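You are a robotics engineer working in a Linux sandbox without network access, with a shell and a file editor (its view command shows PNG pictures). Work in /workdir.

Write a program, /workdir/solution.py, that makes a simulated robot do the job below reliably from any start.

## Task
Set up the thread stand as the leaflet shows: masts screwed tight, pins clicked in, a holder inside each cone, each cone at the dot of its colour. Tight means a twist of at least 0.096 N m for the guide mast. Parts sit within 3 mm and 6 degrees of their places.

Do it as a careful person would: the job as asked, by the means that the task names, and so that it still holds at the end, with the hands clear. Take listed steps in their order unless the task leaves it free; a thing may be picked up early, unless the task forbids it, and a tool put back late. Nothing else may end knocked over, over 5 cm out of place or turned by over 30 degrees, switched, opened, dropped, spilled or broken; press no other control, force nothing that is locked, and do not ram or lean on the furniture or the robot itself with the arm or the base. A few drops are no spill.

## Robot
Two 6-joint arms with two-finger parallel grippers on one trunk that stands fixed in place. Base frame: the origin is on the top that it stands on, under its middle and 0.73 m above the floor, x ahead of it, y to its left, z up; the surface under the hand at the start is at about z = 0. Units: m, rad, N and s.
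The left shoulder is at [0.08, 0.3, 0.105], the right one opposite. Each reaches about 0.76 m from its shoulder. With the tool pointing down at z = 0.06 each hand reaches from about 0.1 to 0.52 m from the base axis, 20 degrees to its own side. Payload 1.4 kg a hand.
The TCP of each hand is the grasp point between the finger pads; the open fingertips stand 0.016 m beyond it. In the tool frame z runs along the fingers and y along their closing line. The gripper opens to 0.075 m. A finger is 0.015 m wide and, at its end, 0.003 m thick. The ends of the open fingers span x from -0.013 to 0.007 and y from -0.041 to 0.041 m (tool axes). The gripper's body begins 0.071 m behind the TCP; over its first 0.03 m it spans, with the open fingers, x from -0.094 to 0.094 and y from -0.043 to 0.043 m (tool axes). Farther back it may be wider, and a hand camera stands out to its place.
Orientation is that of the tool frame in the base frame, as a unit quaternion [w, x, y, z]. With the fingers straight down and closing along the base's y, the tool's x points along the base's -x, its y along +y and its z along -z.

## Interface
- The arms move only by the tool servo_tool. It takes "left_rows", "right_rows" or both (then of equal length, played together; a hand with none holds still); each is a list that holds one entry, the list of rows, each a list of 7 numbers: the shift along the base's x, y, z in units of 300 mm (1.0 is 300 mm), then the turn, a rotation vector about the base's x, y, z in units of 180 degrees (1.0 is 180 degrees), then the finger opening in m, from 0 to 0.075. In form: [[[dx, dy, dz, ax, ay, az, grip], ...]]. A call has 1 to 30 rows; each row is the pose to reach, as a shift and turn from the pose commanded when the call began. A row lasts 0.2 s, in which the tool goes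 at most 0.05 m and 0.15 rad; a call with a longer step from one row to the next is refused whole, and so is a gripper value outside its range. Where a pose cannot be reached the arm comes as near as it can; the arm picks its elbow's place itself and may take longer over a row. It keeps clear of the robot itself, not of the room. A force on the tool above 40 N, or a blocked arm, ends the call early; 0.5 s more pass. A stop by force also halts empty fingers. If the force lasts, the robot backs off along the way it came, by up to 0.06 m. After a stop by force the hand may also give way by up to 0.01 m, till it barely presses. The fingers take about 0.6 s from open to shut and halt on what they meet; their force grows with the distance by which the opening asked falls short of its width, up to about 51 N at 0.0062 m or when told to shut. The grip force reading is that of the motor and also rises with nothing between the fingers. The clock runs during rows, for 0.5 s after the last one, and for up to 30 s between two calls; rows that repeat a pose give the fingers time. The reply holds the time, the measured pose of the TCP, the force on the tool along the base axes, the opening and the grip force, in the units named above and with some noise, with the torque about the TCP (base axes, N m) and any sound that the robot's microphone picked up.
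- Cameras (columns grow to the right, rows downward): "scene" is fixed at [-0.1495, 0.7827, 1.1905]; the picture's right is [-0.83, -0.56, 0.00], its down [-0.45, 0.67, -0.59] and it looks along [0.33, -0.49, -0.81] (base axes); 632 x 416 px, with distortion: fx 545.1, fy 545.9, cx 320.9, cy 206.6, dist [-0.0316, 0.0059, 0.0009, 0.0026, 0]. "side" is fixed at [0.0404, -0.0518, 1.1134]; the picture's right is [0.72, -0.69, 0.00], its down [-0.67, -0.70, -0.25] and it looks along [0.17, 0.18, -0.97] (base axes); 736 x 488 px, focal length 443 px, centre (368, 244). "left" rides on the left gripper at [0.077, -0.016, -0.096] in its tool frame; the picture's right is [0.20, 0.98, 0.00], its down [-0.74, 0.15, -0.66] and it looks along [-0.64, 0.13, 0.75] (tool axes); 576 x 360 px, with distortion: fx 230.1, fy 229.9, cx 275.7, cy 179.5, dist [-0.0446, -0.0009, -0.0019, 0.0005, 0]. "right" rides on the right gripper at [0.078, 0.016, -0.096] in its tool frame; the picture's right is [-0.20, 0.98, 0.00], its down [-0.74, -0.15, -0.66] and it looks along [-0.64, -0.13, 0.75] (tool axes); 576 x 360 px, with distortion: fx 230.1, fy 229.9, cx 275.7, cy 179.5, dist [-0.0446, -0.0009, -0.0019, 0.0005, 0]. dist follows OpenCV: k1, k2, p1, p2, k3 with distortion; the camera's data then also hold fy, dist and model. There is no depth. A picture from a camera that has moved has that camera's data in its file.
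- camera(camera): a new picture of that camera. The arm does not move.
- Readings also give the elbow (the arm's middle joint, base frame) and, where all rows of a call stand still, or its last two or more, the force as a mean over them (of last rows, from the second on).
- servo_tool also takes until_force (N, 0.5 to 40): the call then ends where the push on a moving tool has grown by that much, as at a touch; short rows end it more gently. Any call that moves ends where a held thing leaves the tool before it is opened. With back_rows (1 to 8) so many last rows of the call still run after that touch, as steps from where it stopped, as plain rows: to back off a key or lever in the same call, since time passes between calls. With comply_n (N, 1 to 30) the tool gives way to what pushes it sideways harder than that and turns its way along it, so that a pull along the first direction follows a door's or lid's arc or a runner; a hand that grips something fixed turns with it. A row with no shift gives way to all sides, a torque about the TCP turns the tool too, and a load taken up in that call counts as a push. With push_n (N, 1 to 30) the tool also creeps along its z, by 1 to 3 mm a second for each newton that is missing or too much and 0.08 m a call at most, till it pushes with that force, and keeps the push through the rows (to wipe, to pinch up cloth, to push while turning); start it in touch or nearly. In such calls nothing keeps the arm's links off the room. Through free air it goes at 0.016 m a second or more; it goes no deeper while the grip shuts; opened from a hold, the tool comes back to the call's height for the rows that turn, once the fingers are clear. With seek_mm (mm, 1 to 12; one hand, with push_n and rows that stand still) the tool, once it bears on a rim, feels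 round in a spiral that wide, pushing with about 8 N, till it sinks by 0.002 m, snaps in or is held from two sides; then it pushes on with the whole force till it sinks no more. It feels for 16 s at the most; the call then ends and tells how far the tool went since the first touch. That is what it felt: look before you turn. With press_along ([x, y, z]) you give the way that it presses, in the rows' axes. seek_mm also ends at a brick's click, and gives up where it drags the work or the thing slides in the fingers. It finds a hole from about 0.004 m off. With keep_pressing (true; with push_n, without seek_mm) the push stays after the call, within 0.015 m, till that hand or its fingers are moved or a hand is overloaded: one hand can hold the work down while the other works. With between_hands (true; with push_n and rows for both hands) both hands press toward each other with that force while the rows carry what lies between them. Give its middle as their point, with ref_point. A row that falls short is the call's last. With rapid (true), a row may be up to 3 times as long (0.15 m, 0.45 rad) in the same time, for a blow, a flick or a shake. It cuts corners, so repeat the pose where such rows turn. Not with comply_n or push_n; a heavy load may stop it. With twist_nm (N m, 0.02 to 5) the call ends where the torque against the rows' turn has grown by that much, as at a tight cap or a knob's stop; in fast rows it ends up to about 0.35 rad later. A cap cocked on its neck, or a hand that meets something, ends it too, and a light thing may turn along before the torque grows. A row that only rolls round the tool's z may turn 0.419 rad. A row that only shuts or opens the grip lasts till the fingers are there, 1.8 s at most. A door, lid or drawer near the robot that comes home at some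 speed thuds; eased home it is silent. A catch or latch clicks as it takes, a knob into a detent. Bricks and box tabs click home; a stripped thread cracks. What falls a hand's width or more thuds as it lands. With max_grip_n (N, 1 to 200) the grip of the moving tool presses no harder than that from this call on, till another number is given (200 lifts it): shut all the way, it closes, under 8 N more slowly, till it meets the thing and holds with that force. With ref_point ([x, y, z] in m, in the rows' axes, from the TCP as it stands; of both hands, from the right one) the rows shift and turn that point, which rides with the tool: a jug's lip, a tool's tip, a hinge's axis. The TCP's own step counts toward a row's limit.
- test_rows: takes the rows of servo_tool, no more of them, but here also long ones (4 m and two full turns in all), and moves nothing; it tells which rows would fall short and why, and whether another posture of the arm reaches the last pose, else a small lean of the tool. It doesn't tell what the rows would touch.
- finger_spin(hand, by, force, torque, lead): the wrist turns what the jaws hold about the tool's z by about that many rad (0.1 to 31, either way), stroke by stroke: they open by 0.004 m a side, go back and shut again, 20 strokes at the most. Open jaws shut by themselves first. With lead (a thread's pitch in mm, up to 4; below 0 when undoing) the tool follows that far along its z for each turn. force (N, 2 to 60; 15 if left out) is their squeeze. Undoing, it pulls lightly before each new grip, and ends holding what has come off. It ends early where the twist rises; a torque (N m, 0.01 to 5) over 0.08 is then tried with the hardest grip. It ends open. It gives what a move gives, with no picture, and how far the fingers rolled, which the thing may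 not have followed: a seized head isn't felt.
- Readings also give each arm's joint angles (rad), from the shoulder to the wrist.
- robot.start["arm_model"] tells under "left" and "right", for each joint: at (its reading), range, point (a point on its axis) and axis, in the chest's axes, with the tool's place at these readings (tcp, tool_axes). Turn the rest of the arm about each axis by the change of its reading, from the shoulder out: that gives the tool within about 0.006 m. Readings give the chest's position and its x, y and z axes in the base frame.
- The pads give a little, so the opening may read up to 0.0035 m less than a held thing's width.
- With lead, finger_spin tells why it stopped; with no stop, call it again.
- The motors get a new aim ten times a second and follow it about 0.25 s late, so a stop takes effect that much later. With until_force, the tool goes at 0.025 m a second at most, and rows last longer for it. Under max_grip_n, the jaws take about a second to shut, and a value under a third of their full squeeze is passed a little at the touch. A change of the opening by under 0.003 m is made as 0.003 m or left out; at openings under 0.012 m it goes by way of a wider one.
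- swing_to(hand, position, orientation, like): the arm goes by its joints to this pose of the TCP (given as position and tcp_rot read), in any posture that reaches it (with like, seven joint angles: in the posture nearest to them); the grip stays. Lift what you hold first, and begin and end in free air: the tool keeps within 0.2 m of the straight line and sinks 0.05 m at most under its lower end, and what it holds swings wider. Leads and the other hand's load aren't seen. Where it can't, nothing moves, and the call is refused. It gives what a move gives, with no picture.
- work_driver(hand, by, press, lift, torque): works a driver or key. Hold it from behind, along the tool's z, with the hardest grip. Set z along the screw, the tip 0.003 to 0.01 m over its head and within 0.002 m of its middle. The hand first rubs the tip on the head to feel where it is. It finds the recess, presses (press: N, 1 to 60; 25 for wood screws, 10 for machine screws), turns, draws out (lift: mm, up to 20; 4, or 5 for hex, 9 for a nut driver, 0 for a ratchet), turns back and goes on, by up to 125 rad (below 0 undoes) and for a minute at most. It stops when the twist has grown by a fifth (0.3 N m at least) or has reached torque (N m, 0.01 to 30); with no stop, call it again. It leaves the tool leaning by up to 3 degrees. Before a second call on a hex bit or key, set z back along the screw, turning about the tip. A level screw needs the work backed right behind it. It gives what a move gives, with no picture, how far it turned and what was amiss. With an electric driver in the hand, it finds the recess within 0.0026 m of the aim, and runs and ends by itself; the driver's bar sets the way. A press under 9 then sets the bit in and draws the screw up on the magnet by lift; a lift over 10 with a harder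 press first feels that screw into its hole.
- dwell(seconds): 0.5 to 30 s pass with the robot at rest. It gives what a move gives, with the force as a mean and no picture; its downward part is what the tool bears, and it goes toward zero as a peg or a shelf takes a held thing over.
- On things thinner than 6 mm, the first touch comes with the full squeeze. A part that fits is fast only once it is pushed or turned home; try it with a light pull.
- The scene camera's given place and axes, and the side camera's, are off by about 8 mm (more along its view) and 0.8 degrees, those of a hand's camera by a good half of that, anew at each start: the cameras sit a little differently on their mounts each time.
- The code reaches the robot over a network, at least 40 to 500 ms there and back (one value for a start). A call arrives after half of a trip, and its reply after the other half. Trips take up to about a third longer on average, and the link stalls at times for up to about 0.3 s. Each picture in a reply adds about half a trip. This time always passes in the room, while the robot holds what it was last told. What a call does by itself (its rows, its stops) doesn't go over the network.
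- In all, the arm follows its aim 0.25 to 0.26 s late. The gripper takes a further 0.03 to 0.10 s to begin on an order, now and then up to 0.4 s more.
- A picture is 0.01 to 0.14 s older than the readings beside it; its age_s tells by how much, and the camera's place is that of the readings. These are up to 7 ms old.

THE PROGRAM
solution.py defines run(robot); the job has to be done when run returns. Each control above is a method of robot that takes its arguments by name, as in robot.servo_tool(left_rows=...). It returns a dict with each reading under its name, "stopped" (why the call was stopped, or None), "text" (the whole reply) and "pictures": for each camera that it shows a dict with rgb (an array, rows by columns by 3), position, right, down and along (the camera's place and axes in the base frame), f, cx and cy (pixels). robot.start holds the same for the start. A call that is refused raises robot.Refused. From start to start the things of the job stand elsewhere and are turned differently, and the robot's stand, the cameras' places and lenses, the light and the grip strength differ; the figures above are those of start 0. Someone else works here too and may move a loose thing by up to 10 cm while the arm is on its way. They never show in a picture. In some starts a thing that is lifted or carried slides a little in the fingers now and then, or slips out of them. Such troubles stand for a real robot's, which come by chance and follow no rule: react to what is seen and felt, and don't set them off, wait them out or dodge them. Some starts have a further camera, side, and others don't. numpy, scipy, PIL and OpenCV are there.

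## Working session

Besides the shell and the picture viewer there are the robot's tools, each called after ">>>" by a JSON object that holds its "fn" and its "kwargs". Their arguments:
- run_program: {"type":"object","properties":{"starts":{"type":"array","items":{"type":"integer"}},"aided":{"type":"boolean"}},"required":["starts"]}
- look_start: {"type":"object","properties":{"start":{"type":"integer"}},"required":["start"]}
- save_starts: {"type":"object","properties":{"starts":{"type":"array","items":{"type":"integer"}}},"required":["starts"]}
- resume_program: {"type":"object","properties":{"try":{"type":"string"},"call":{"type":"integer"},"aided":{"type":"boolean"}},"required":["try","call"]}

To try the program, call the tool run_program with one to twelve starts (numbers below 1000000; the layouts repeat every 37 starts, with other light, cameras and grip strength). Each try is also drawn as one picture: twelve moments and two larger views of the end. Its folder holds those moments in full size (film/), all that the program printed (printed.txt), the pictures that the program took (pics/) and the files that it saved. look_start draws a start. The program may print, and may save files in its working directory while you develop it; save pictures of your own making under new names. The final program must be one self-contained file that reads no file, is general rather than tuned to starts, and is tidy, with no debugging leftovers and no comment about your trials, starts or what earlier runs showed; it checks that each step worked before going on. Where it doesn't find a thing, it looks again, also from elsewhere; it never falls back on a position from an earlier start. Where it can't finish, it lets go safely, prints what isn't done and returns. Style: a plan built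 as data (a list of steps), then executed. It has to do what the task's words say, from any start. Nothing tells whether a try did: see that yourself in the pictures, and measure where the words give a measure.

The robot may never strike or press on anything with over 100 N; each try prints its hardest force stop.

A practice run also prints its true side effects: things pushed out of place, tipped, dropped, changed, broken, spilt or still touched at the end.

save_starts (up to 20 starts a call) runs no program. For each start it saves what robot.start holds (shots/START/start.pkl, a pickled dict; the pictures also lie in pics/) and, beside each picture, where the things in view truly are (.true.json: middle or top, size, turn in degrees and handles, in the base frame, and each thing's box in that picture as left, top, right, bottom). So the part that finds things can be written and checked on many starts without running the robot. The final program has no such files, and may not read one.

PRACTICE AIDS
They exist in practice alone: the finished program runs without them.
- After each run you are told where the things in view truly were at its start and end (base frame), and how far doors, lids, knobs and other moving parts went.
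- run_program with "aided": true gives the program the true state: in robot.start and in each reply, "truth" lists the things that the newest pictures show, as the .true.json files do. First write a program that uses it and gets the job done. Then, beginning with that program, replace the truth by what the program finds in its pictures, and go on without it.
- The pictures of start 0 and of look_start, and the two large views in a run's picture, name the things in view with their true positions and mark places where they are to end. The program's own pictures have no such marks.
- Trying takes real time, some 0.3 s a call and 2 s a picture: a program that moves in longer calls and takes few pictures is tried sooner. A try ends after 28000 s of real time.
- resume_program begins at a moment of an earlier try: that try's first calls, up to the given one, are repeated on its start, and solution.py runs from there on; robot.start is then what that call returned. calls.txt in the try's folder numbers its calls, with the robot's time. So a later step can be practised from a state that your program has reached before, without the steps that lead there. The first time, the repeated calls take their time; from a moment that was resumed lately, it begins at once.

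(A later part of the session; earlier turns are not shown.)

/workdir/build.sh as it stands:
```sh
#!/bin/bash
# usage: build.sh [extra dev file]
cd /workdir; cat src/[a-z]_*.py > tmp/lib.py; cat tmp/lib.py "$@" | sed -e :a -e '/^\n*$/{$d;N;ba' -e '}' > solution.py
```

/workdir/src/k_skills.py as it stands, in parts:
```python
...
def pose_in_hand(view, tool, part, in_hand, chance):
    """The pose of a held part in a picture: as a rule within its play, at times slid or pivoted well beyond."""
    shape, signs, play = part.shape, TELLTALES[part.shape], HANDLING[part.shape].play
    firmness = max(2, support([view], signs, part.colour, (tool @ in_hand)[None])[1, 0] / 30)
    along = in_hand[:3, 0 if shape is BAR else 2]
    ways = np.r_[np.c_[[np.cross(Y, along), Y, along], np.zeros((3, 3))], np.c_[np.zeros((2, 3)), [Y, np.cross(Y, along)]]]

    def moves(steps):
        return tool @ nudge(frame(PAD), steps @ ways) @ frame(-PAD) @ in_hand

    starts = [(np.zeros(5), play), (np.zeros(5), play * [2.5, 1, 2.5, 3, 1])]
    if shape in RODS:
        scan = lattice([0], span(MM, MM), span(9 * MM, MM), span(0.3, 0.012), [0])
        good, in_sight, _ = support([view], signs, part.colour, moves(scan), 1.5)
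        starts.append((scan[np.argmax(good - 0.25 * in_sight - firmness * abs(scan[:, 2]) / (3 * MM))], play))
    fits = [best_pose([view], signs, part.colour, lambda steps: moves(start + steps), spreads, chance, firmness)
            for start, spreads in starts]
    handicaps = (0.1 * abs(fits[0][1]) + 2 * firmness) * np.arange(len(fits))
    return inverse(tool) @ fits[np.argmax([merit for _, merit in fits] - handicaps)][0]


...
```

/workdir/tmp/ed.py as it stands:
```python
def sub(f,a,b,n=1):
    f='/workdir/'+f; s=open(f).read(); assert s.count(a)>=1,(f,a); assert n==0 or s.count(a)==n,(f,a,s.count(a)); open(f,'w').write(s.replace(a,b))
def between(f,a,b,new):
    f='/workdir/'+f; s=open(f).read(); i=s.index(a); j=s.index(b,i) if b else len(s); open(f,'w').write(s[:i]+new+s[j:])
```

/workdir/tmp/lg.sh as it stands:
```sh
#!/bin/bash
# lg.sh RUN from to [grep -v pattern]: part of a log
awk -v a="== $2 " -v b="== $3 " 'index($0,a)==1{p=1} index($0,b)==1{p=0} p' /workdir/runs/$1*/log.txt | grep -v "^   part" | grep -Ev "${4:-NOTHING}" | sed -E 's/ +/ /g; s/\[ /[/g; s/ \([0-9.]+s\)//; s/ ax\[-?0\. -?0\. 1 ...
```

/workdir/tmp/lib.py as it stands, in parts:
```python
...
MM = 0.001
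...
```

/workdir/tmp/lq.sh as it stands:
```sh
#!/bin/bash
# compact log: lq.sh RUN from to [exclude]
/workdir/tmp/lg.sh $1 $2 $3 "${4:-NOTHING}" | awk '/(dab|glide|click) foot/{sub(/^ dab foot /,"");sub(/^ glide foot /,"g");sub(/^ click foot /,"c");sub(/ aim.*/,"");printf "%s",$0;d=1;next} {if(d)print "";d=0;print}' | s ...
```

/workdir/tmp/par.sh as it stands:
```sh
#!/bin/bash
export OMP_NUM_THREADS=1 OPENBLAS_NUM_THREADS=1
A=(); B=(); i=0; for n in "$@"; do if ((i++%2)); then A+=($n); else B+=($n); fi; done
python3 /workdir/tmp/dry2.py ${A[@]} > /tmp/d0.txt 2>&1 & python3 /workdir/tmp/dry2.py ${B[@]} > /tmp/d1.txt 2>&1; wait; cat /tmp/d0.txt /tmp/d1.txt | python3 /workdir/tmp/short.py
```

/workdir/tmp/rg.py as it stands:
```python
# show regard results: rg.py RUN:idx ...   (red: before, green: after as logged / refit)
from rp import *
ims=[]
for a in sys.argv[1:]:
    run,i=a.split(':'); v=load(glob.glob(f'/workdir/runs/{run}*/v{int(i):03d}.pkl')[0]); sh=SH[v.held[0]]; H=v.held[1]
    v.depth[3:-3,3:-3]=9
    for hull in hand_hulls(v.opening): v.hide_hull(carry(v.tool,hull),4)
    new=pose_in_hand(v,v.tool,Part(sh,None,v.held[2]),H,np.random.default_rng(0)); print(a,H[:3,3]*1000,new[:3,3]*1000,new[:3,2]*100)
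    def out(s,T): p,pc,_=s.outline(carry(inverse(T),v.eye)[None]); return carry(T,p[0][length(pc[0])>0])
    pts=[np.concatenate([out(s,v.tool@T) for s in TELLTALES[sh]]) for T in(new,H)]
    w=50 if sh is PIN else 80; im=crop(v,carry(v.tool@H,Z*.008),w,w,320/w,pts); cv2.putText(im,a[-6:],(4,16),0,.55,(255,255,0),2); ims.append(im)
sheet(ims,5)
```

```bash
cd /workdir/tmp && python rb.py pin >/dev/null; sed -n 30,50p rb.py
```

```text
    E=np.array(E)*[1000,1000,1000,1]; r=length(E[:,:2])
    print(len(E),'median',np.median(E[:,:3],0),'mad',1.48*np.median(abs(E[:,:3]-np.median(E[:,:3],0)),0),'r50/80/95',np.round(np.percentile(r,[50,80,95]),2),'>2:',(r>2).sum())
    if show:
        S=[]
        for k in np.argsort(-r)[:show]:
            name,v,H=ims[k]; sh=SH[v.held[0]]
            def out(s,T): p,pc,_=s.outline(carry(inverse(T),v.eye)[None]); return carry(T,p[0][length(pc[0])>0])
            w=50 if sh is PIN else 80; im=crop(v,carry(v.tool@H,Z*.008),w,w,300/w,[np.concatenate([out(s,v.tool@H) for s in TELLTALES[sh]])])
            cv2.putText(im,name.replace('_start','/')+f' {E[k,0]:.1f} {E[k,1]:.1f} n{E[k,3]:.0f}',(4,16),0,.55,(255,255,0),2); S.append(im)
        sheet(S,5)
    return E
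if __name__=='__main__':
    for kind in sys.argv[1:]:
        C=cases(kind); print(kind); bench(C,lambda v,t,p,h,c:h); bench(C,pose_in_hand,10)
```

View /workdir/tmp/m.png

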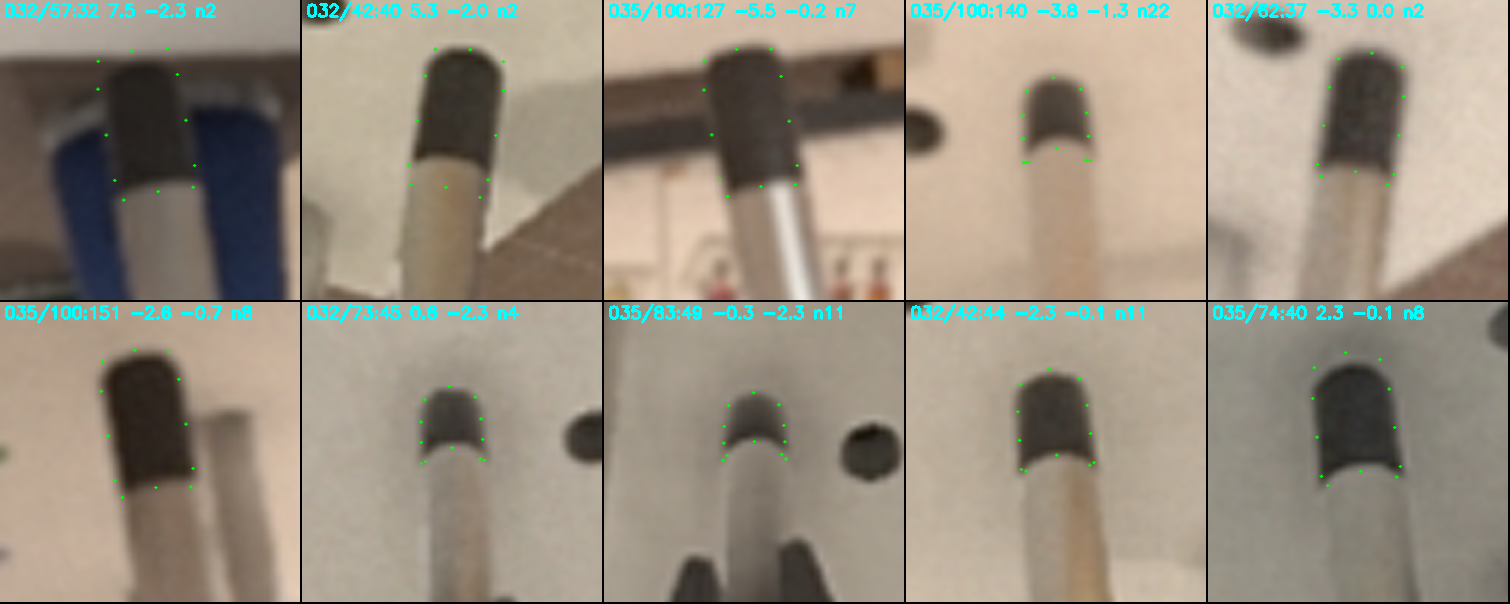

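```bash
cd /workdir && cat > tmp/p_.py <<'E'
from ed import *
sub('src/k_skills.py',"firmness * abs(scan[:, 2]) / (3 * MM))]","firmness * np.log1p((scan / play) ** 2).sum(1))]")
E
cd tmp && python p_.py && cd .. && ./build.sh >/dev/null && cd tmp && python rg.py 035_start89:27 035_start100:58 035_start100:76; python rb.py pin | tail -1; time ./par.sh 0 9 15 26 30 8 | cut -c1-400
```

```text
035_start89:27 [32.9  1.4 84.7] [43.7  1.3 79. ] [-53.6  -1.5 -84.4]
035_start100:58 [37.3 -0.  29.4] [36.9 -0.8 29.7] [-81.8   1.4 -57.5]
035_start100:76 [35.8  0.  32.8] [41.8 -0.3 36.5] [-81.4   0.3 -58.1]
63 median [-0.  -0.2 -0. ] mad [0.8 0.8 0. ] r50/80/95 [0.9 2.  2.7] >2: 12
0 calls 442 cpu 38 Mr18 [r0/18] Ml18 [l0/18] Pl40 Pr16 Pr8 Pr8 Pr0 Hl10 Hr20 Hr0 Hr0 Hr-42s4~ Hr10 cl78~ Cl34 Cl18 Cl10 Cl10 Cl0 Gl16
8 calls 426 cpu 21 Ml18 [l0/18] Ml18 [l0/18] Pl47 Pl32 Pl32 Pr32 Pr54 Hl0 Hl0 Hl0 Hl30 Hr-10 Cl10 Cl18 Cl10 Cl10 cl-66~ Cl10 Gr40
9 calls 443 cpu 36 Mr26 [r0/18] Ml18 [l0/18] Pl40 Pr16 Pr8 Pr8 Pr0 Hr38 hr99s-20~ hl-55~ Hl0 Hr0 Hr0 Hr10 Cl34 Cl18 Cl10 Cl10 Cl34 Gl16
15 calls 455 cpu 56 Ml18 [l0/18] Mr26 [r0/18] Pr40 Pr16 Pr8 Pr8 Pr0 Hr38 !no grasp reaches holder hl138s47~ hl106~ hr-55~ Hr20 Hr0 Hr0 Hr10 Cl34 Cl18 Cl18 Cl10 cl-54 Gl24
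26 calls 420 cpu 19 Ml26 [l0/18] Ml18 [l0/18] Pr54 Pr32 Pr16 Pr8 Pr0 Hl0 Hl20 Hl20 Hr10 Hr0 Cl10 Cl18 cl-77s14~ cl-54 Cl18 Cl10 Gl16
30 calls 466 cpu 56 Mr18 [r0/18] Mr26 [l6/18] Pr0 Pr0 Pr0 Pr8 Pr0 Hr0 !no grasp reaches holder hr-105s27~ hr-106~ hr66~ Hr0 Hr0 Hr0 Hr-10 Cl50 Cl34 Cl26 Cr18 cl66 Gr24
real	2m30.210s
user	3m40.486s
sys	0m3.529s
```

```bash
cd /workdir && ./build.sh tmp/dev.py && cat tmp/cfg.txt && df -h /workdir | tail -1 && du -sh runs
```

```text
dict(halt=0)
/dev/vda        252G   14G   68G  17% /
12G	runs
```

>>> {"fn": "run_program", "kwargs": {"starts": [111,120,126,137,141,139,113,112,116,127], "aided": true}}

```text
start 111: the program ran to its end; ended at 1595 s after 772 calls; force stops 0; side effects: none; picture: runs/036_start111/film.png
truly, at the start (base frame, m): thread stand base middle [0.24, 0.04, 0.025], turned -90.0 degrees; cone holder middle [0.165, -0.173, 0.023], turned -15.0 degrees; thread cone middle [0.399, 0.301, 0.052], turned 44.0 degrees; cone holder middle [0.183, -0.247, 0.023], turned 14.0 degrees; thread cone middle [0.246, 0.478, 0.052], turned 127.0 degrees; cone holder middle [0.121, -0.381, 0.018], turned 44.0 degrees; thread cone middle [0.2, 0.312, 0.052], turned -166.0 degrees; cone holder middle [0.25, -0.235, 0.023], turned 149.0 degrees; thread cone middle [0.53, 0.403, 0.02], turned -81.0 degrees; cone holder middle [0.277, -0.291, 0.023], turned -81.0 degrees; thread cone middle [0.313, 0.329, 0.052], turned 144.0 degrees; thread guide bar middle [0.36, 0.04, 0.021], turned -90.0 degrees; spool pin middle [0.39, -0.185, 0.043], turned -90.0 degrees; spool pin middle [0.39, -0.23, 0.043], turned -90.0 degrees; spool pin middle [0.39, -0.275, 0.043], turned -90.0 degrees; spool pin middle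 [0.39, -0.32, 0.043], turned -90.0 degrees
truly, at the end (base frame, m): thread stand base middle [0.241, 0.04, 0.025], turned -90.0 degrees; cone holder middle [0.229, 0.176, 0.041], turned -77.0 degrees; thread cone middle [0.23, 0.175, 0.07], turned 43.0 degrees; cone holder middle [0.229, 0.04, 0.041], turned 104.0 degrees; thread cone middle [0.23, 0.107, 0.07], turned 7.0 degrees; cone holder middle [0.23, -0.097, 0.041], turned 135.0 degrees; thread cone middle [0.231, 0.041, 0.07], turned 73.0 degrees; cone holder middle [0.229, 0.108, 0.041], turned 149.0 degrees; thread cone middle [0.232, -0.027, 0.07], turned -86.0 degrees; cone holder middle [0.23, -0.028, 0.041], turned 114.0 degrees; thread cone middle [0.228, -0.098, 0.07], turned 158.0 degrees; thread guide bar middle [0.284, 0.041, 0.166], turned -90.0 degrees; spool pin middle [0.229, 0.176, 0.049], turned -77.0 degrees; spool pin middle [0.229, 0.108, 0.049], turned -45.0 degrees; spool pin middle [0.229, 0.04, 0.049], turned -75.0 degrees; spool pin middle [0.23, -0.028, 0.049], turned -134.0 degrees
t1100 put a holder on its pin (5 of 5): the hand does not get to the holder
t1595 undone [] calls 772 real 2324

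start 120: the program ran to its end; ended at 1988 s after 868 calls; force stops 0; side effects: none; picture: runs/036_start120/film.png
truly, at the start (base frame, m): thread stand base middle [0.201, 0.067, 0.025], turned -89.0 degrees; cone holder middle [0.104, -0.19, 0.011], turned -62.0 degrees; thread cone middle [0.401, 0.386, 0.052], turned 53.0 degrees; cone holder middle [0.176, -0.257, 0.023], turned 15.0 degrees; thread cone middle [0.112, 0.458, 0.047], turned -8.0 degrees; cone holder middle [0.204, -0.326, 0.023], turned -169.0 degrees; thread cone middle [0.204, 0.38, 0.052], turned -63.0 degrees; cone holder middle [0.301, -0.169, 0.023], turned 91.0 degrees; thread cone middle [0.384, 0.475, 0.052], turned -90.0 degrees; cone holder middle [0.277, -0.251, 0.023], turned -130.0 degrees; thread cone middle [0.303, 0.437, 0.052], turned -150.0 degrees; thread guide bar middle [0.358, 0.085, 0.021], turned -90.0 degrees; spool pin middle [0.387, -0.14, 0.043], turned -90.0 degrees; spool pin middle [0.386, -0.185, 0.043], turned -90.0 degrees; spool pin middle [0.386, -0.23, 0.043], turned -90.0 degrees; spool pin middle [0.386, -0.275, 0.043], turned -90.0 degrees
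truly, at the end (base frame, m): thread stand base middle [0.201, 0.067, 0.025], turned -89.0 degrees; cone holder middle [0.104, -0.19, 0.011], turned -62.0 degrees; thread cone middle [0.186, 0.203, 0.07], turned 53.0 degrees; cone holder middle [0.187, 0.203, 0.041], turned -70.0 degrees; thread cone middle [0.187, 0.135, 0.07], turned 157.0 degrees; cone holder middle [0.189, -0.001, 0.041], turned 25.0 degrees; thread cone middle [0.189, 0.069, 0.07], turned 159.0 degrees; cone holder middle [0.188, 0.135, 0.041], turned 133.0 degrees; thread cone middle [0.188, 0.0, 0.07], turned 149.0 degrees; cone holder middle [0.189, 0.067, 0.041], turned -116.0 degrees; thread cone middle [0.303, 0.437, 0.052], turned -150.0 degrees; thread guide bar middle [0.243, 0.068, 0.166], turned -89.0 degrees; spool pin middle [0.188, 0.203, 0.049], turned 0.0 degrees; spool pin middle [0.189, 0.135, 0.049], turned -46.0 degrees; spool pin middle [0.189, 0.067, 0.049], turned -76.0 degrees; spool pin middle [0.19, -0.001, 0.049], turned -76.0 degrees
t884 put a holder on its pin (1 of 5): something is no longer where it was
t938 put a holder on its pin (1 of 5): no grasp reaches the holder
t1049 put a holder on its pin (1 of 5): the holder does not find its seat
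t1634 put a cone at its dot (1 of 5): what the cone goes on is not in its place
t1714 put a cone at its dot (3 of 5): the cone has slipped out of the fingers
t1987 undone ['put a holder on its pin (5 of 5)', 'put a cone at its dot (1 of 5)'] calls 868 real 2546

start 126: the program ran to its end; ended at 1576 s after 762 calls; force stops 0; side effects: none; picture: runs/036_start126/film.png
truly, at the start (base frame, m): thread stand base middle [0.28, 0.019, 0.025], turned -88.0 degrees; cone holder middle [0.156, -0.229, 0.011], turned 101.0 degrees; thread cone middle [0.434, 0.339, 0.052], turned 164.0 degrees; cone holder middle [0.236, -0.284, 0.023], turned 99.0 degrees; thread cone middle [0.19, 0.512, 0.02], turned -174.0 degrees; cone holder middle [0.255, -0.381, 0.023], turned -71.0 degrees; thread cone middle [0.222, 0.268, 0.052], turned 140.0 degrees; cone holder middle [0.339, -0.223, 0.023], turned 24.0 degrees; thread cone middle [0.449, 0.427, 0.052], turned 123.0 degrees; cone holder middle [0.321, -0.276, 0.023], turned 21.0 degrees; thread cone middle [0.317, 0.37, 0.052], turned 18.0 degrees; thread guide bar middle [0.4, 0.023, 0.021], turned -88.0 degrees; spool pin middle [0.436, -0.201, 0.043], turned -88.0 degrees; spool pin middle [0.437, -0.246, 0.043], turned -88.0 degrees; spool pin middle [0.439, -0.291, 0.043], turned -88.0 degrees; spool pin middle [0.44, -0.336, 0.043], turned -88.0 degrees
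truly, at the end (base frame, m): thread stand base middle [0.28, 0.019, 0.025], turned -88.0 degrees; cone holder middle [0.27, -0.048, 0.041], turned -147.0 degrees; thread cone middle [0.264, 0.153, 0.07], turned 166.0 degrees; cone holder middle [0.267, 0.086, 0.041], turned 118.0 degrees; thread cone middle [0.267, 0.085, 0.07], turned 66.0 degrees; thread cone middle [0.269, 0.021, 0.07], turned 37.0 degrees; cone holder middle [0.264, 0.155, 0.041], turned -20.0 degrees; thread cone middle [0.27, -0.049, 0.07], turned 19.0 degrees; cone holder middle [0.268, 0.02, 0.041], turned -96.0 degrees; thread cone middle [0.27, -0.118, 0.07], turned 5.0 degrees; thread guide bar middle [0.322, 0.021, 0.166], turned -88.0 degrees; spool pin middle [0.264, 0.155, 0.049], turned -71.0 degrees; spool pin middle [0.266, 0.087, 0.049], turned -19.0 degrees; spool pin middle [0.27, -0.049, 0.049], turned -132.0 degrees; guide mast middle [0.318, 0.17, 0.102], turned -41.0 degrees; guide mast middle [0.326, -0.129, 0.102], turned -132.0 degrees
t984 put a holder on its pin (2 of 5): the fingers did not close on the part
t998 put a holder on its pin (2 of 5): something is no longer where it was
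t1575 undone [] calls 762 real 2268

start 137: the program ran to its end; ended at 1588 s after 746 calls; force stops 0; side effects: none; picture: runs/036_start137/film.png
truly, at the start (base frame, m): thread stand base middle [0.244, 0.13, 0.025], turned 90.0 degrees; cone holder middle [0.197, -0.131, 0.023], turned 102.0 degrees; thread cone middle [0.577, 0.406, 0.02], turned 88.0 degrees; cone holder middle [0.24, -0.175, 0.023], turned -90.0 degrees; thread cone middle [0.273, 0.509, 0.052], turned -5.0 degrees; cone holder middle [0.198, -0.287, 0.023], turned 80.0 degrees; thread cone middle [0.237, 0.416, 0.052], turned -106.0 degrees; cone holder middle [0.352, -0.138, 0.023], turned -22.0 degrees; thread cone middle [0.425, 0.503, 0.052], turned 144.0 degrees; cone holder middle [0.348, -0.219, 0.023], turned 139.0 degrees; thread cone middle [0.35, 0.455, 0.052], turned -90.0 degrees; thread guide bar middle [0.41, 0.14, 0.021], turned -90.0 degrees; spool pin middle [0.44, -0.085, 0.043], turned -90.0 degrees; spool pin middle [0.44, -0.13, 0.043], turned -90.0 degrees; spool pin middle [0.44, -0.175, 0.043], turned -90.0 degrees; spool pin middle [0.44, -0.22, 0.043], turned -90.0 degrees
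truly, at the end (base frame, m): thread stand base middle [0.244, 0.13, 0.025], turned 90.0 degrees; cone holder middle [0.255, 0.266, 0.041], turned -170.0 degrees; thread cone middle [0.256, -0.007, 0.07], turned -23.0 degrees; cone holder middle [0.256, 0.129, 0.041], turned -78.0 degrees; thread cone middle [0.257, 0.062, 0.07], turned -112.0 degrees; cone holder middle [0.257, -0.007, 0.041], turned 64.0 degrees; thread cone middle [0.255, 0.128, 0.07], turned 147.0 degrees; cone holder middle [0.255, 0.198, 0.041], turned 7.0 degrees; thread cone middle [0.256, 0.197, 0.07], turned 7.0 degrees; cone holder middle [0.256, 0.062, 0.041], turned -133.0 degrees; thread cone middle [0.255, 0.265, 0.07], turned -122.0 degrees; thread guide bar middle [0.202, 0.129, 0.166], turned -90.0 degrees; spool pin middle [0.255, 0.266, 0.049], turned 60.0 degrees; spool pin middle [0.256, 0.198, 0.049], turned -110.0 degrees; spool pin middle [0.256, 0.13, 0.049], turned -90.0 degrees; spool pin middle [0.256, 0.062, 0.049], turned -129.0 degrees
t1018 put a holder on its pin (4 of 5): something is no longer where it was
t1588 undone [] calls 746 real 2186

start 141: the program ran to its end; ended at 1795 s after 851 calls; force stops 3, the hardest at 44 N; side effects: child pile was pushed out of place; picture: runs/036_start141/film.png
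truly, at the start (base frame, m): thread stand base middle [0.29, -0.11, 0.025], turned -90.0 degrees; cone holder middle [0.158, -0.351, 0.011], turned -84.0 degrees; thread cone middle [0.452, 0.184, 0.052], turned 8.0 degrees; cone holder middle [0.24, -0.425, 0.023], turned -90.0 degrees; thread cone middle [0.255, 0.401, 0.02], turned 9.0 degrees; cone holder middle [0.05, -0.497, 0.014], turned -119.0 degrees; thread cone middle [0.276, 0.119, 0.052], turned 139.0 degrees; cone holder middle [0.341, -0.36, 0.023], turned 21.0 degrees; thread cone middle [0.395, 0.28, 0.052], turned 4.0 degrees; cone holder middle [0.33, -0.46, 0.023], turned -90.0 degrees; thread cone middle [0.328, 0.204, 0.052], turned 41.0 degrees; thread guide bar middle [0.41, -0.11, 0.021], turned -90.0 degrees; spool pin middle [0.44, -0.335, 0.043], turned -90.0 degrees; spool pin middle [0.44, -0.38, 0.043], turned -90.0 degrees; spool pin middle [0.44, -0.425, 0.043], turned -90.0 degrees; spool pin middle [0.44, -0.47, 0.043], turned -90.0 degrees
truly, at the end (base frame, m): thread stand base middle [0.29, -0.11, 0.025], turned -90.0 degrees; cone holder middle [0.278, -0.042, 0.041], turned -50.0 degrees; thread cone middle [0.278, 0.024, 0.07], turned 24.0 degrees; cone holder middle [0.278, -0.11, 0.041], turned 136.0 degrees; thread cone middle [0.279, -0.043, 0.07], turned 164.0 degrees; cone holder middle [0.279, -0.247, 0.041], turned -41.0 degrees; thread cone middle [0.277, -0.111, 0.07], turned 109.0 degrees; thread cone middle [0.278, -0.179, 0.07], turned -55.0 degrees; thread cone middle [0.28, -0.247, 0.07], turned -5.0 degrees; thread guide bar middle [0.332, -0.11, 0.166], turned -90.0 degrees; spool pin middle [0.278, 0.026, 0.049], turned -30.0 degrees; spool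 pin middle [0.278, -0.042, 0.049], turned -89.0 degrees; spool pin middle [0.278, -0.11, 0.049], turned -44.0 degrees; guide mast middle [0.332, 0.04, 0.102], turned -105.0 degrees; guide mast middle [0.332, -0.26, 0.102], turned -150.0 degrees; folded toddler sweatshirt middle [0.315, 0.592, 0.038], turned -101.0 degrees
t944 put a holder on its pin (2 of 5): the fingers did not close on the part
t1509 put a cone at its dot (4 of 5): the hand does not get to the cone
t1795 undone [] calls 851 real 2235

start 139: the program ran to its end; ended at 1886 s after 879 calls; force stops 0; side effects: none; picture: runs/036_start139/film.png
truly, at the start (base frame, m): thread stand base middle [0.298, 0.079, 0.025], turned -90.0 degrees; cone holder middle [0.056, -0.135, 0.014], turned 145.0 degrees; thread cone middle [0.453, 0.334, 0.052], turned 46.0 degrees; cone holder middle [0.133, -0.155, 0.014], turned -43.0 degrees; thread cone middle [0.209, 0.49, 0.052], turned -95.0 degrees; cone holder middle [0.17, -0.323, 0.012], turned -47.0 degrees; thread cone middle [0.272, 0.324, 0.052], turned -90.0 degrees; cone holder middle [0.313, -0.206, 0.023], turned -135.0 degrees; thread cone middle [0.478, 0.482, 0.052], turned 55.0 degrees; cone holder middle [0.317, -0.268, 0.023], turned -93.0 degrees; thread cone middle [0.369, 0.439, 0.052], turned 156.0 degrees; thread guide bar middle [0.418, 0.079, 0.021], turned -90.0 degrees; spool pin middle [0.449, -0.146, 0.043], turned -90.0 degrees; spool pin middle [0.449, -0.191, 0.043], turned -90.0 degrees; spool pin middle [0.449, -0.236, 0.043], turned -90.0 degrees; spool pin middle [0.449, -0.281, 0.043], turned -90.0 degrees
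truly, at the end (base frame, m): thread stand base middle [0.298, 0.079, 0.025], turned -90.0 degrees; cone holder middle [0.286, 0.079, 0.041], turned -21.0 degrees; thread cone middle [0.288, 0.216, 0.07], turned 46.0 degrees; cone holder middle [0.286, 0.215, 0.041], turned -148.0 degrees; thread cone middle [0.286, 0.146, 0.07], turned 114.0 degrees; cone holder middle [0.287, -0.057, 0.041], turned 64.0 degrees; thread cone middle [0.286, 0.081, 0.07], turned 150.0 degrees; cone holder middle [0.286, 0.147, 0.041], turned -44.0 degrees; thread cone middle [0.287, 0.009, 0.07], turned -50.0 degrees; cone holder middle [0.286, 0.01, 0.041], turned 177.0 degrees; thread cone middle [0.287, -0.056, 0.07], turned 141.0 degrees; thread guide bar middle [0.34, 0.079, 0.166], turned -90.0 degrees; spool pin middle [0.286, 0.215, 0.049], turned -1.0 degrees; spool pin middle [0.286, 0.147, 0.049], turned -90.0 degrees; spool pin middle [0.286, 0.079, 0.049], turned -75.0 degrees; spool pin middle [0.286, 0.011, 0.049], turned -134.0 degrees
t1174 put a holder on its pin (4 of 5): the holder does not find its seat
t1886 undone [] calls 879 real 2543

start 113: the program ran to its end; ended at 1511 s after 693 calls; force stops 0; side effects: none; picture: runs/036_start113/film.png
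truly, at the start (base frame, m): thread stand base middle [0.29, 0.09, 0.025], turned -90.0 degrees; cone holder middle [0.14, -0.121, 0.014], turned 147.0 degrees; thread cone middle [0.465, 0.328, 0.052], turned 146.0 degrees; cone holder middle [0.068, -0.164, 0.014], turned 11.0 degrees; thread cone middle [0.193, 0.444, 0.052], turned 131.0 degrees; cone holder middle [0.172, -0.336, 0.018], turned 74.0 degrees; thread cone middle [0.24, 0.332, 0.052], turned 57.0 degrees; cone holder middle [0.317, -0.16, 0.023], turned -100.0 degrees; thread cone middle [0.436, 0.424, 0.052], turned 13.0 degrees; cone holder middle [0.31, -0.206, 0.023], turned -126.0 degrees; thread cone middle [0.337, 0.351, 0.052], turned -167.0 degrees; thread guide bar middle [0.41, 0.09, 0.021], turned -90.0 degrees; spool pin middle [0.44, -0.135, 0.043], turned -90.0 degrees; spool pin middle [0.44, -0.18, 0.043], turned -90.0 degrees; spool pin middle [0.44, -0.225, 0.043], turned -90.0 degrees; spool pin middle [0.44, -0.27, 0.043], turned -90.0 degrees
truly, at the end (base frame, m): thread stand base middle [0.291, 0.09, 0.025], turned -90.0 degrees; cone holder middle [0.28, 0.226, 0.041], turned 38.0 degrees; thread cone middle [0.282, 0.225, 0.07], turned 161.0 degrees; cone holder middle [0.279, 0.022, 0.041], turned 116.0 degrees; thread cone middle [0.279, 0.16, 0.07], turned -34.0 degrees; cone holder middle [0.279, -0.046, 0.041], turned -92.0 degrees; thread cone middle [0.278, 0.09, 0.07], turned -62.0 degrees; cone holder middle [0.278, 0.158, 0.041], turned -69.0 degrees; thread cone middle [0.279, 0.023, 0.07], turned -107.0 degrees; cone holder middle [0.28, 0.09, 0.041], turned -110.0 degrees; thread cone middle [0.28, -0.047, 0.07], turned -91.0 degrees; thread guide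 bar middle [0.334, 0.09, 0.166], turned -90.0 degrees; spool pin middle [0.279, 0.226, 0.049], turned 0.0 degrees; spool pin middle [0.279, 0.158, 0.05], turned -105.0 degrees; spool pin middle [0.279, 0.09, 0.049], turned -74.0 degrees; spool pin middle [0.279, 0.022, 0.049], turned -135.0 degrees
t1511 undone [] calls 693 real 2109

start 112: the program ran to its end; ended at 1820 s after 854 calls; force stops 0; side effects: none; picture: runs/036_start112/film.png
truly, at the start (base frame, m): thread stand base middle [0.242, 0.136, 0.025], turned -90.0 degrees; cone holder middle [0.006, -0.077, 0.014], turned 5.0 degrees; thread cone middle [0.385, 0.435, 0.052], turned 141.0 degrees; cone holder middle [0.164, -0.183, 0.023], turned 122.0 degrees; thread cone middle [0.197, 0.522, 0.052], turned -76.0 degrees; cone holder middle [0.192, -0.249, 0.023], turned -90.0 degrees; thread cone middle [0.218, 0.381, 0.052], turned -90.0 degrees; cone holder middle [0.261, -0.115, 0.023], turned -33.0 degrees; thread cone middle [0.539, 0.524, 0.02], turned -82.0 degrees; cone holder middle [0.271, -0.173, 0.023], turned -85.0 degrees; thread cone middle [0.303, 0.451, 0.052], turned -90.0 degrees; thread guide bar middle [0.362, 0.136, 0.021], turned -90.0 degrees; spool pin middle [0.392, -0.089, 0.043], turned -90.0 degrees; spool pin middle [0.392, -0.134, 0.043], turned -90.0 degrees; spool pin middle [0.392, -0.179, 0.043], turned -90.0 degrees; spool pin middle [0.392, -0.224, 0.043], turned -90.0 degrees
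truly, at the end (base frame, m): thread stand base middle [0.243, 0.136, 0.025], turned -90.0 degrees; cone holder middle [0.23, 0.204, 0.041], turned -9.0 degrees; thread cone middle [0.233, 0.271, 0.07], turned 126.0 degrees; thread cone middle [0.23, 0.204, 0.07], turned 149.0 degrees; cone holder middle [0.23, 0.0, 0.041], turned 60.0 degrees; thread cone middle [0.229, 0.137, 0.07], turned 121.0 degrees; thread cone middle [0.231, 0.067, 0.07], turned -139.0 degrees; cone holder middle [0.23, 0.136, 0.041], turned -9.0 degrees; thread cone middle [0.229, 0.001, 0.07], turned -59.0 degrees; thread guide bar middle [0.285, 0.135, 0.166], turned -90.0 degrees; spool pin middle [0.231, 0.272, 0.049], turned 16.0 degrees; spool pin middle [0.231, 0.204, 0.049], turned -104.0 degrees; spool pin middle [0.231, 0.136, 0.049], turned -89.0 degrees; spool pin middle [0.231, 0.068, 0.049], turned -75.0 degrees; spool pin middle [0.23, 0.0, 0.049], turned 136.0 degrees; guide mast middle [0.285, 0.286, 0.102], turned -15.0 degrees
t884 click a pin in (1 of 5): the pin does not find its seat
t1820 undone [] calls 854 real 2695

start 116: the program ran to its end; ended at 1274 s after 589 calls; force stops 0; side effects: none; picture: runs/036_start116/film.png
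truly, at the start (base frame, m): thread stand base middle [0.29, 0.09, 0.025], turned -90.0 degrees; cone holder middle [0.138, -0.167, 0.014], turned 117.0 degrees; thread cone middle [0.469, 0.322, 0.052], turned 37.0 degrees; cone holder middle [0.005, -0.19, 0.014], turned -131.0 degrees; thread cone middle [0.233, 0.46, 0.052], turned 45.0 degrees; cone holder middle [0.201, -0.284, 0.023], turned 33.0 degrees; thread cone middle [0.253, 0.318, 0.052], turned 87.0 degrees; cone holder middle [0.303, -0.155, 0.023], turned -93.0 degrees; thread cone middle [0.568, 0.486, 0.02], turned -57.0 degrees; cone holder middle [0.33, -0.26, 0.023], turned -90.0 degrees; thread cone middle [0.337, 0.432, 0.052], turned 14.0 degrees; thread guide bar middle [0.41, 0.09, 0.021], turned -90.0 degrees; spool pin middle [0.44, -0.135, 0.043], turned -90.0 degrees; spool pin middle [0.44, -0.18, 0.043], turned -90.0 degrees; spool pin middle [0.44, -0.225, 0.043], turned -90.0 degrees; spool pin middle [0.44, -0.27, 0.043], turned -90.0 degrees
truly, at the end (base frame, m): thread stand base middle [0.291, 0.09, 0.025], turned -90.0 degrees; cone holder middle [0.279, 0.159, 0.041], turned -154.0 degrees; thread cone middle [0.469, 0.322, 0.052], turned 37.0 degrees; cone holder middle [0.278, -0.046, 0.041], turned -177.0 degrees; thread cone middle [0.233, 0.46, 0.052], turned 45.0 degrees; cone holder middle [0.278, 0.023, 0.041], turned -134.0 degrees; thread cone middle [0.253, 0.318, 0.052], turned 87.0 degrees; cone holder middle [0.28, 0.227, 0.041], turned -4.0 degrees; thread cone middle [0.334, -0.162, 0.029], turned 144.0 degrees; cone holder middle [0.279, 0.09, 0.041], turned -61.0 degrees; thread cone middle [0.277, -0.047, 0.07], turned -33.0 degrees; thread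 guide bar middle [0.41, 0.09, 0.021], turned -90.0 degrees; spool pin middle [0.28, 0.227, 0.049], turned -1.0 degrees; spool pin middle [0.279, 0.158, 0.049], turned -100.0 degrees; spool pin middle [0.279, 0.09, 0.049], turned -77.0 degrees; spool pin middle [0.279, 0.022, 0.049], turned -137.0 degrees
t1274 f.dot_colours)
  File "solution.py", line 688, in match_plate
    spots = view.on_level(pixels, PLATE_TOP)[:, :2] @ [1, 1j]
            ~~~~~~~~~~~~~^^^^^^^^^^^^^^^^^^^
  File "solution.py", line 267, in on_level
    rays = self.rays(pixels)
  File "solution.py", line 262, in rays
    flat = cv2.undistortPoints(flat, np.eye(3), self.dist)[:, 0]
           ~~~~~~~~~~~~~~~~~~~^^^^^^^^^^^^^^^^^^^^^^^^^^^^
cv2.error: OpenCV(4.12.0) /io/opencv/modules/calib3d/src/undistort.dispatch.cpp:347: error: (-215:Assertion failed) CV_IS_MAT(_src) && CV_IS_MAT(_dst) && (_src->rows == 1 || _src->cols == 1) && (_dst->rows == 1 || _dst->cols == 1) && _src->cols + _src->rows - 1 == _dst->rows + _dst->cols - 1 && (CV_MAT_TYPE(_src->type) == CV_32FC2 || CV_MAT_TYPE(_src->type) == CV_64FC2) && (CV_MAT_TYPE(_dst->type) == CV_32FC2 || CV_MAT_TYPE(_dst->type) == CV_64FC2) in function 'cvUndistortPointsInternal'

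start 127: the program ran to its end; ended at 1474 s after 731 calls; force stops 0; side effects: none; picture: runs/036_start127/film.png
truly, at the start (base frame, m): thread stand base middle [0.29, 0.09, 0.025], turned -90.0 degrees; cone holder middle [0.12, -0.138, 0.014], turned -51.0 degrees; thread cone middle [0.478, 0.37, 0.052], turned 62.0 degrees; cone holder middle [0.217, -0.201, 0.023], turned -89.0 degrees; thread cone middle [0.284, 0.529, 0.052], turned 122.0 degrees; cone holder middle [0.241, -0.256, 0.023], turned 0.0 degrees; thread cone middle [0.244, 0.36, 0.052], turned -116.0 degrees; cone holder middle [0.33, -0.19, 0.023], turned -90.0 degrees; thread cone middle [0.584, 0.457, 0.02], turned 94.0 degrees; cone holder middle [0.33, -0.26, 0.023], turned -90.0 degrees; thread cone middle [0.335, 0.412, 0.052], turned -16.0 degrees; thread guide bar middle [0.41, 0.09, 0.021], turned -90.0 degrees; spool pin middle [0.44, -0.135, 0.043], turned -90.0 degrees; spool pin middle [0.44, -0.18, 0.043], turned -90.0 degrees; spool pin middle [0.44, -0.225, 0.043], turned -90.0 degrees; spool pin middle [0.44, -0.27, 0.043], turned -90.0 degrees
truly, at the end (base frame, m): thread stand base middle [0.291, 0.09, 0.025], turned -90.0 degrees; cone holder middle [0.279, 0.227, 0.041], turned -171.0 degrees; thread cone middle [0.28, 0.227, 0.07], turned 76.0 degrees; cone holder middle [0.278, 0.091, 0.041], turned -30.0 degrees; thread cone middle [0.278, 0.16, 0.07], turned 1.0 degrees; cone holder middle [0.278, 0.022, 0.041], turned 146.0 degrees; thread cone middle [0.277, 0.092, 0.07], turned 122.0 degrees; cone holder middle [0.278, 0.159, 0.041], turned 0.0 degrees; thread cone middle [0.28, 0.022, 0.07], turned -4.0 degrees; cone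 holder middle [0.278, -0.045, 0.041], turned 28.0 degrees; thread cone middle [0.28, -0.045, 0.07], turned -32.0 degrees; thread guide bar middle [0.333, 0.089, 0.166], turned -90.0 degrees; spool pin middle [0.279, 0.226, 0.049], turned 0.0 degrees; spool pin middle [0.279, 0.158, 0.049], turned -91.0 degrees; spool pin middle [0.278, 0.09, 0.05], turned -86.0 degrees; spool pin middle [0.278, 0.022, 0.049], turned -136.0 degrees
t1474 undone [] calls 731 real 2101
```

```bash
cd /workdir; sed -n 1,135p src/c_view.py | grep -n "def rays" -A16; tmp/lq.sh 036_start141 16 17 "refind" | cut -c1-260 | head -50
```

```text
54:    def rays(self, pixels):
55-        flat = ((np.asarray(pixels, float) - self.centre) / self.focal).reshape(-1, 1, 2)
56-        flat = cv2.undistortPoints(flat, np.eye(3), self.dist)[:, 0]
57-        return unit(np.c_[flat, np.ones(len(flat))] @ self.pose[:3, :3].T)
58-
59-    def on_level(self, pixels, z):
60-        """Where the rays of pixels meet the level z."""
61-        rays = self.rays(pixels)
62-        return self.eye + rays * ((z - self.eye[2]) / np.minimum(rays[:, 2:], -0.02))
63-
64-    def gradient(self, points, normals):
65-        """Pixels that each point moves along its normal in the picture, per metre in space."""
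66-        return np.stack([dot(self.project(points + 1e-5 * step) - self.project(points - 1e-5 * step), normals)
67-                         for step in (X, Y, Z)], -1) / 2e-5
68-
69-    def across(self, points, along, toward):
70-        """Pixels of points on lines, and the lines' normals in the picture on the side of toward."""
== 16 put a cone at its dot (4 of 5) call 699 t1479 real 1933 cpu 86 mem 298
 first_leg -> left lean 66 at [0. 0. 60.] skew 0.00 to [284.7 -35.1 27. ] goal
 [699 t1479] inspect cone[257.5 367.2 24. ] ax[-4. 99. -10.] hue135 s0.70
 v125 l t1492 [161 393 220] plate 12/19 mat 209/226 
 v126 l t1498 [340 346 217] plate 0/0 mat 0/0 
 inspect -> 2 cone[257. 365.2 24. ] ax[-3. 99. -10.] hue135 s1.00
 first_leg -> left lean 66 at [0. 0. 60.] skew 0.00 to [284.7 -35.1 27. ] goal
 [705 t1498] pick left cone[257. 365.2 24. ] ax[-3. 99. -10.] hue135 s1.00
 v127 l t1503 [270 425 193] plate 0/0 mat 3/3 
 watch -> cone[257. 365.3 24. ] ax[-3. 99. -10.] hue135 s1.00
 v128 l t1506 [270 406 162] plate 0/0 mat 0/0 
 watch -> cone[257.2 365. 24. ] ax[-3. 99. -10.] hue135 s1.00
 ! l 1509.0 stopped in row 2 (left hand): the force on the tool passed its limit at 44 N (the readings are from after the stop); the commanded pose is
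 settle -> 17.1
!!! put a cone at its dot (4 of 5): the hand does not get to the cone
 first_leg -> left lean 66 at [0. 0. 48.] skew 0.00 to [284.7 -35.1 27. ] goal
 [714 t1512] inspect cone[257.2 365. 24. ] ax[-3. 99. -10.] hue135 s1.00
 v129 l t1517 [204 423 244] plate 0/0 mat 171/172 
 v130 l t1523 [347 368 218] plate 0/0 mat 20/20 
 inspect -> 2 cone[257.1 365.9 24. ] ax[-3. 99. -10.] hue135 s1.00
 first_leg -> left lean 66 at [0. 0. 48.] skew 0.00 to [284.7 -35.1 27. ] goal
 [718 t1523] pick left cone[257.1 365.9 24. ] ax[-3. 99. -10.] hue135 s1.00
 v131 l t1528 [272 413 194] plate 0/0 mat 10/10 
 watch -> cone[257.3 365.8 24. ] ax[-3. 99. -10.] hue135 s1.00
 v132 l t1530 [271 395 167] plate 0/0 mat 9/9 
 watch -> cone[257.2 365.4 24. ] ax[-3. 99. -10.] hue135 s1.00
 ! l 1533.7 stopped in row 2 (left hand): the force on the tool passed its limit at 43 N (the readings are from after the stop); the commanded pose is
 settle -> 14.8
!!! put a cone at its dot (4 of 5): the hand does not get to the cone
 first_leg -> left lean 66 at [-7.1 1.9 63.3] skew 0.00 to [284.7 -35.1 27. ] goal
 [727 t1536] inspect cone[257.2 365.4 24. ] ax[-3. 99. -10.] hue135 s1.00
 v133 l t1540 [148 363 210] plate 0/0 mat 163/170 
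 v134 l t1546 [347 370 211] plate 0/0 mat 5/9 
 inspect -> 2 cone[257.7 368.7 24. ] ax[-4. 99. -10.] hue135 s1.00
 first_leg -> left lean 66 at [-7.1 1.9 63.3] skew 0.00 to [284.6 -35.1 27. ] goal
 [731 t1546] pick left cone[257.7 368.7 24. ] ax[-4. 99. -10.] hue135 s1.00
 v135 l t1551 [224 429 197] plate 0/0 mat 0/0 
 watch -> cone[257.4 368. 24. ] ax[-3. 99. -10.] hue135 s1.00
 v136 l t1553 [235 414 167] plate 0/0 mat 0/0 
 watch -> cone[257.6 365.5 24. ] ax[-4. 99. -10.] hue135 s1.00
 ! l 1555.5 stopped in row 2 (left hand): the force on the tool passed its limit at 42 N (the readings are from after the stop); the commanded pose is
 settle -> 21.2
!!! put a cone at its dot (4 of 5): the hand does not get to the cone
 first_leg -> left lean 66 at [-7.1 1.9 51.3] skew 0.00 to [284.6 -35.1 27. ] goal
 [740 t1559] inspect cone[257.6 365.5 24. ] ax[-4. 99. -10.] hue135 s1.00
 v137 l t1564 [161 426 236] plate 0/0 mat 169/172 
 v138 l t1569 [328 340 235] plate 0/0 mat 4/4 
 inspect -> 2 cone[257.3 366. 24. ] ax[-3. 99. -10.] hue135 s1.00
 first_leg -> left lean 66 at [-7.1 1.9 51.3] skew 0.00 to [284.6 -35.1 27. ] goal
 [744 t1569] pick left cone[257.3 366. 24. ] ax[-3. 99. -10.] hue135 s1.00
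```

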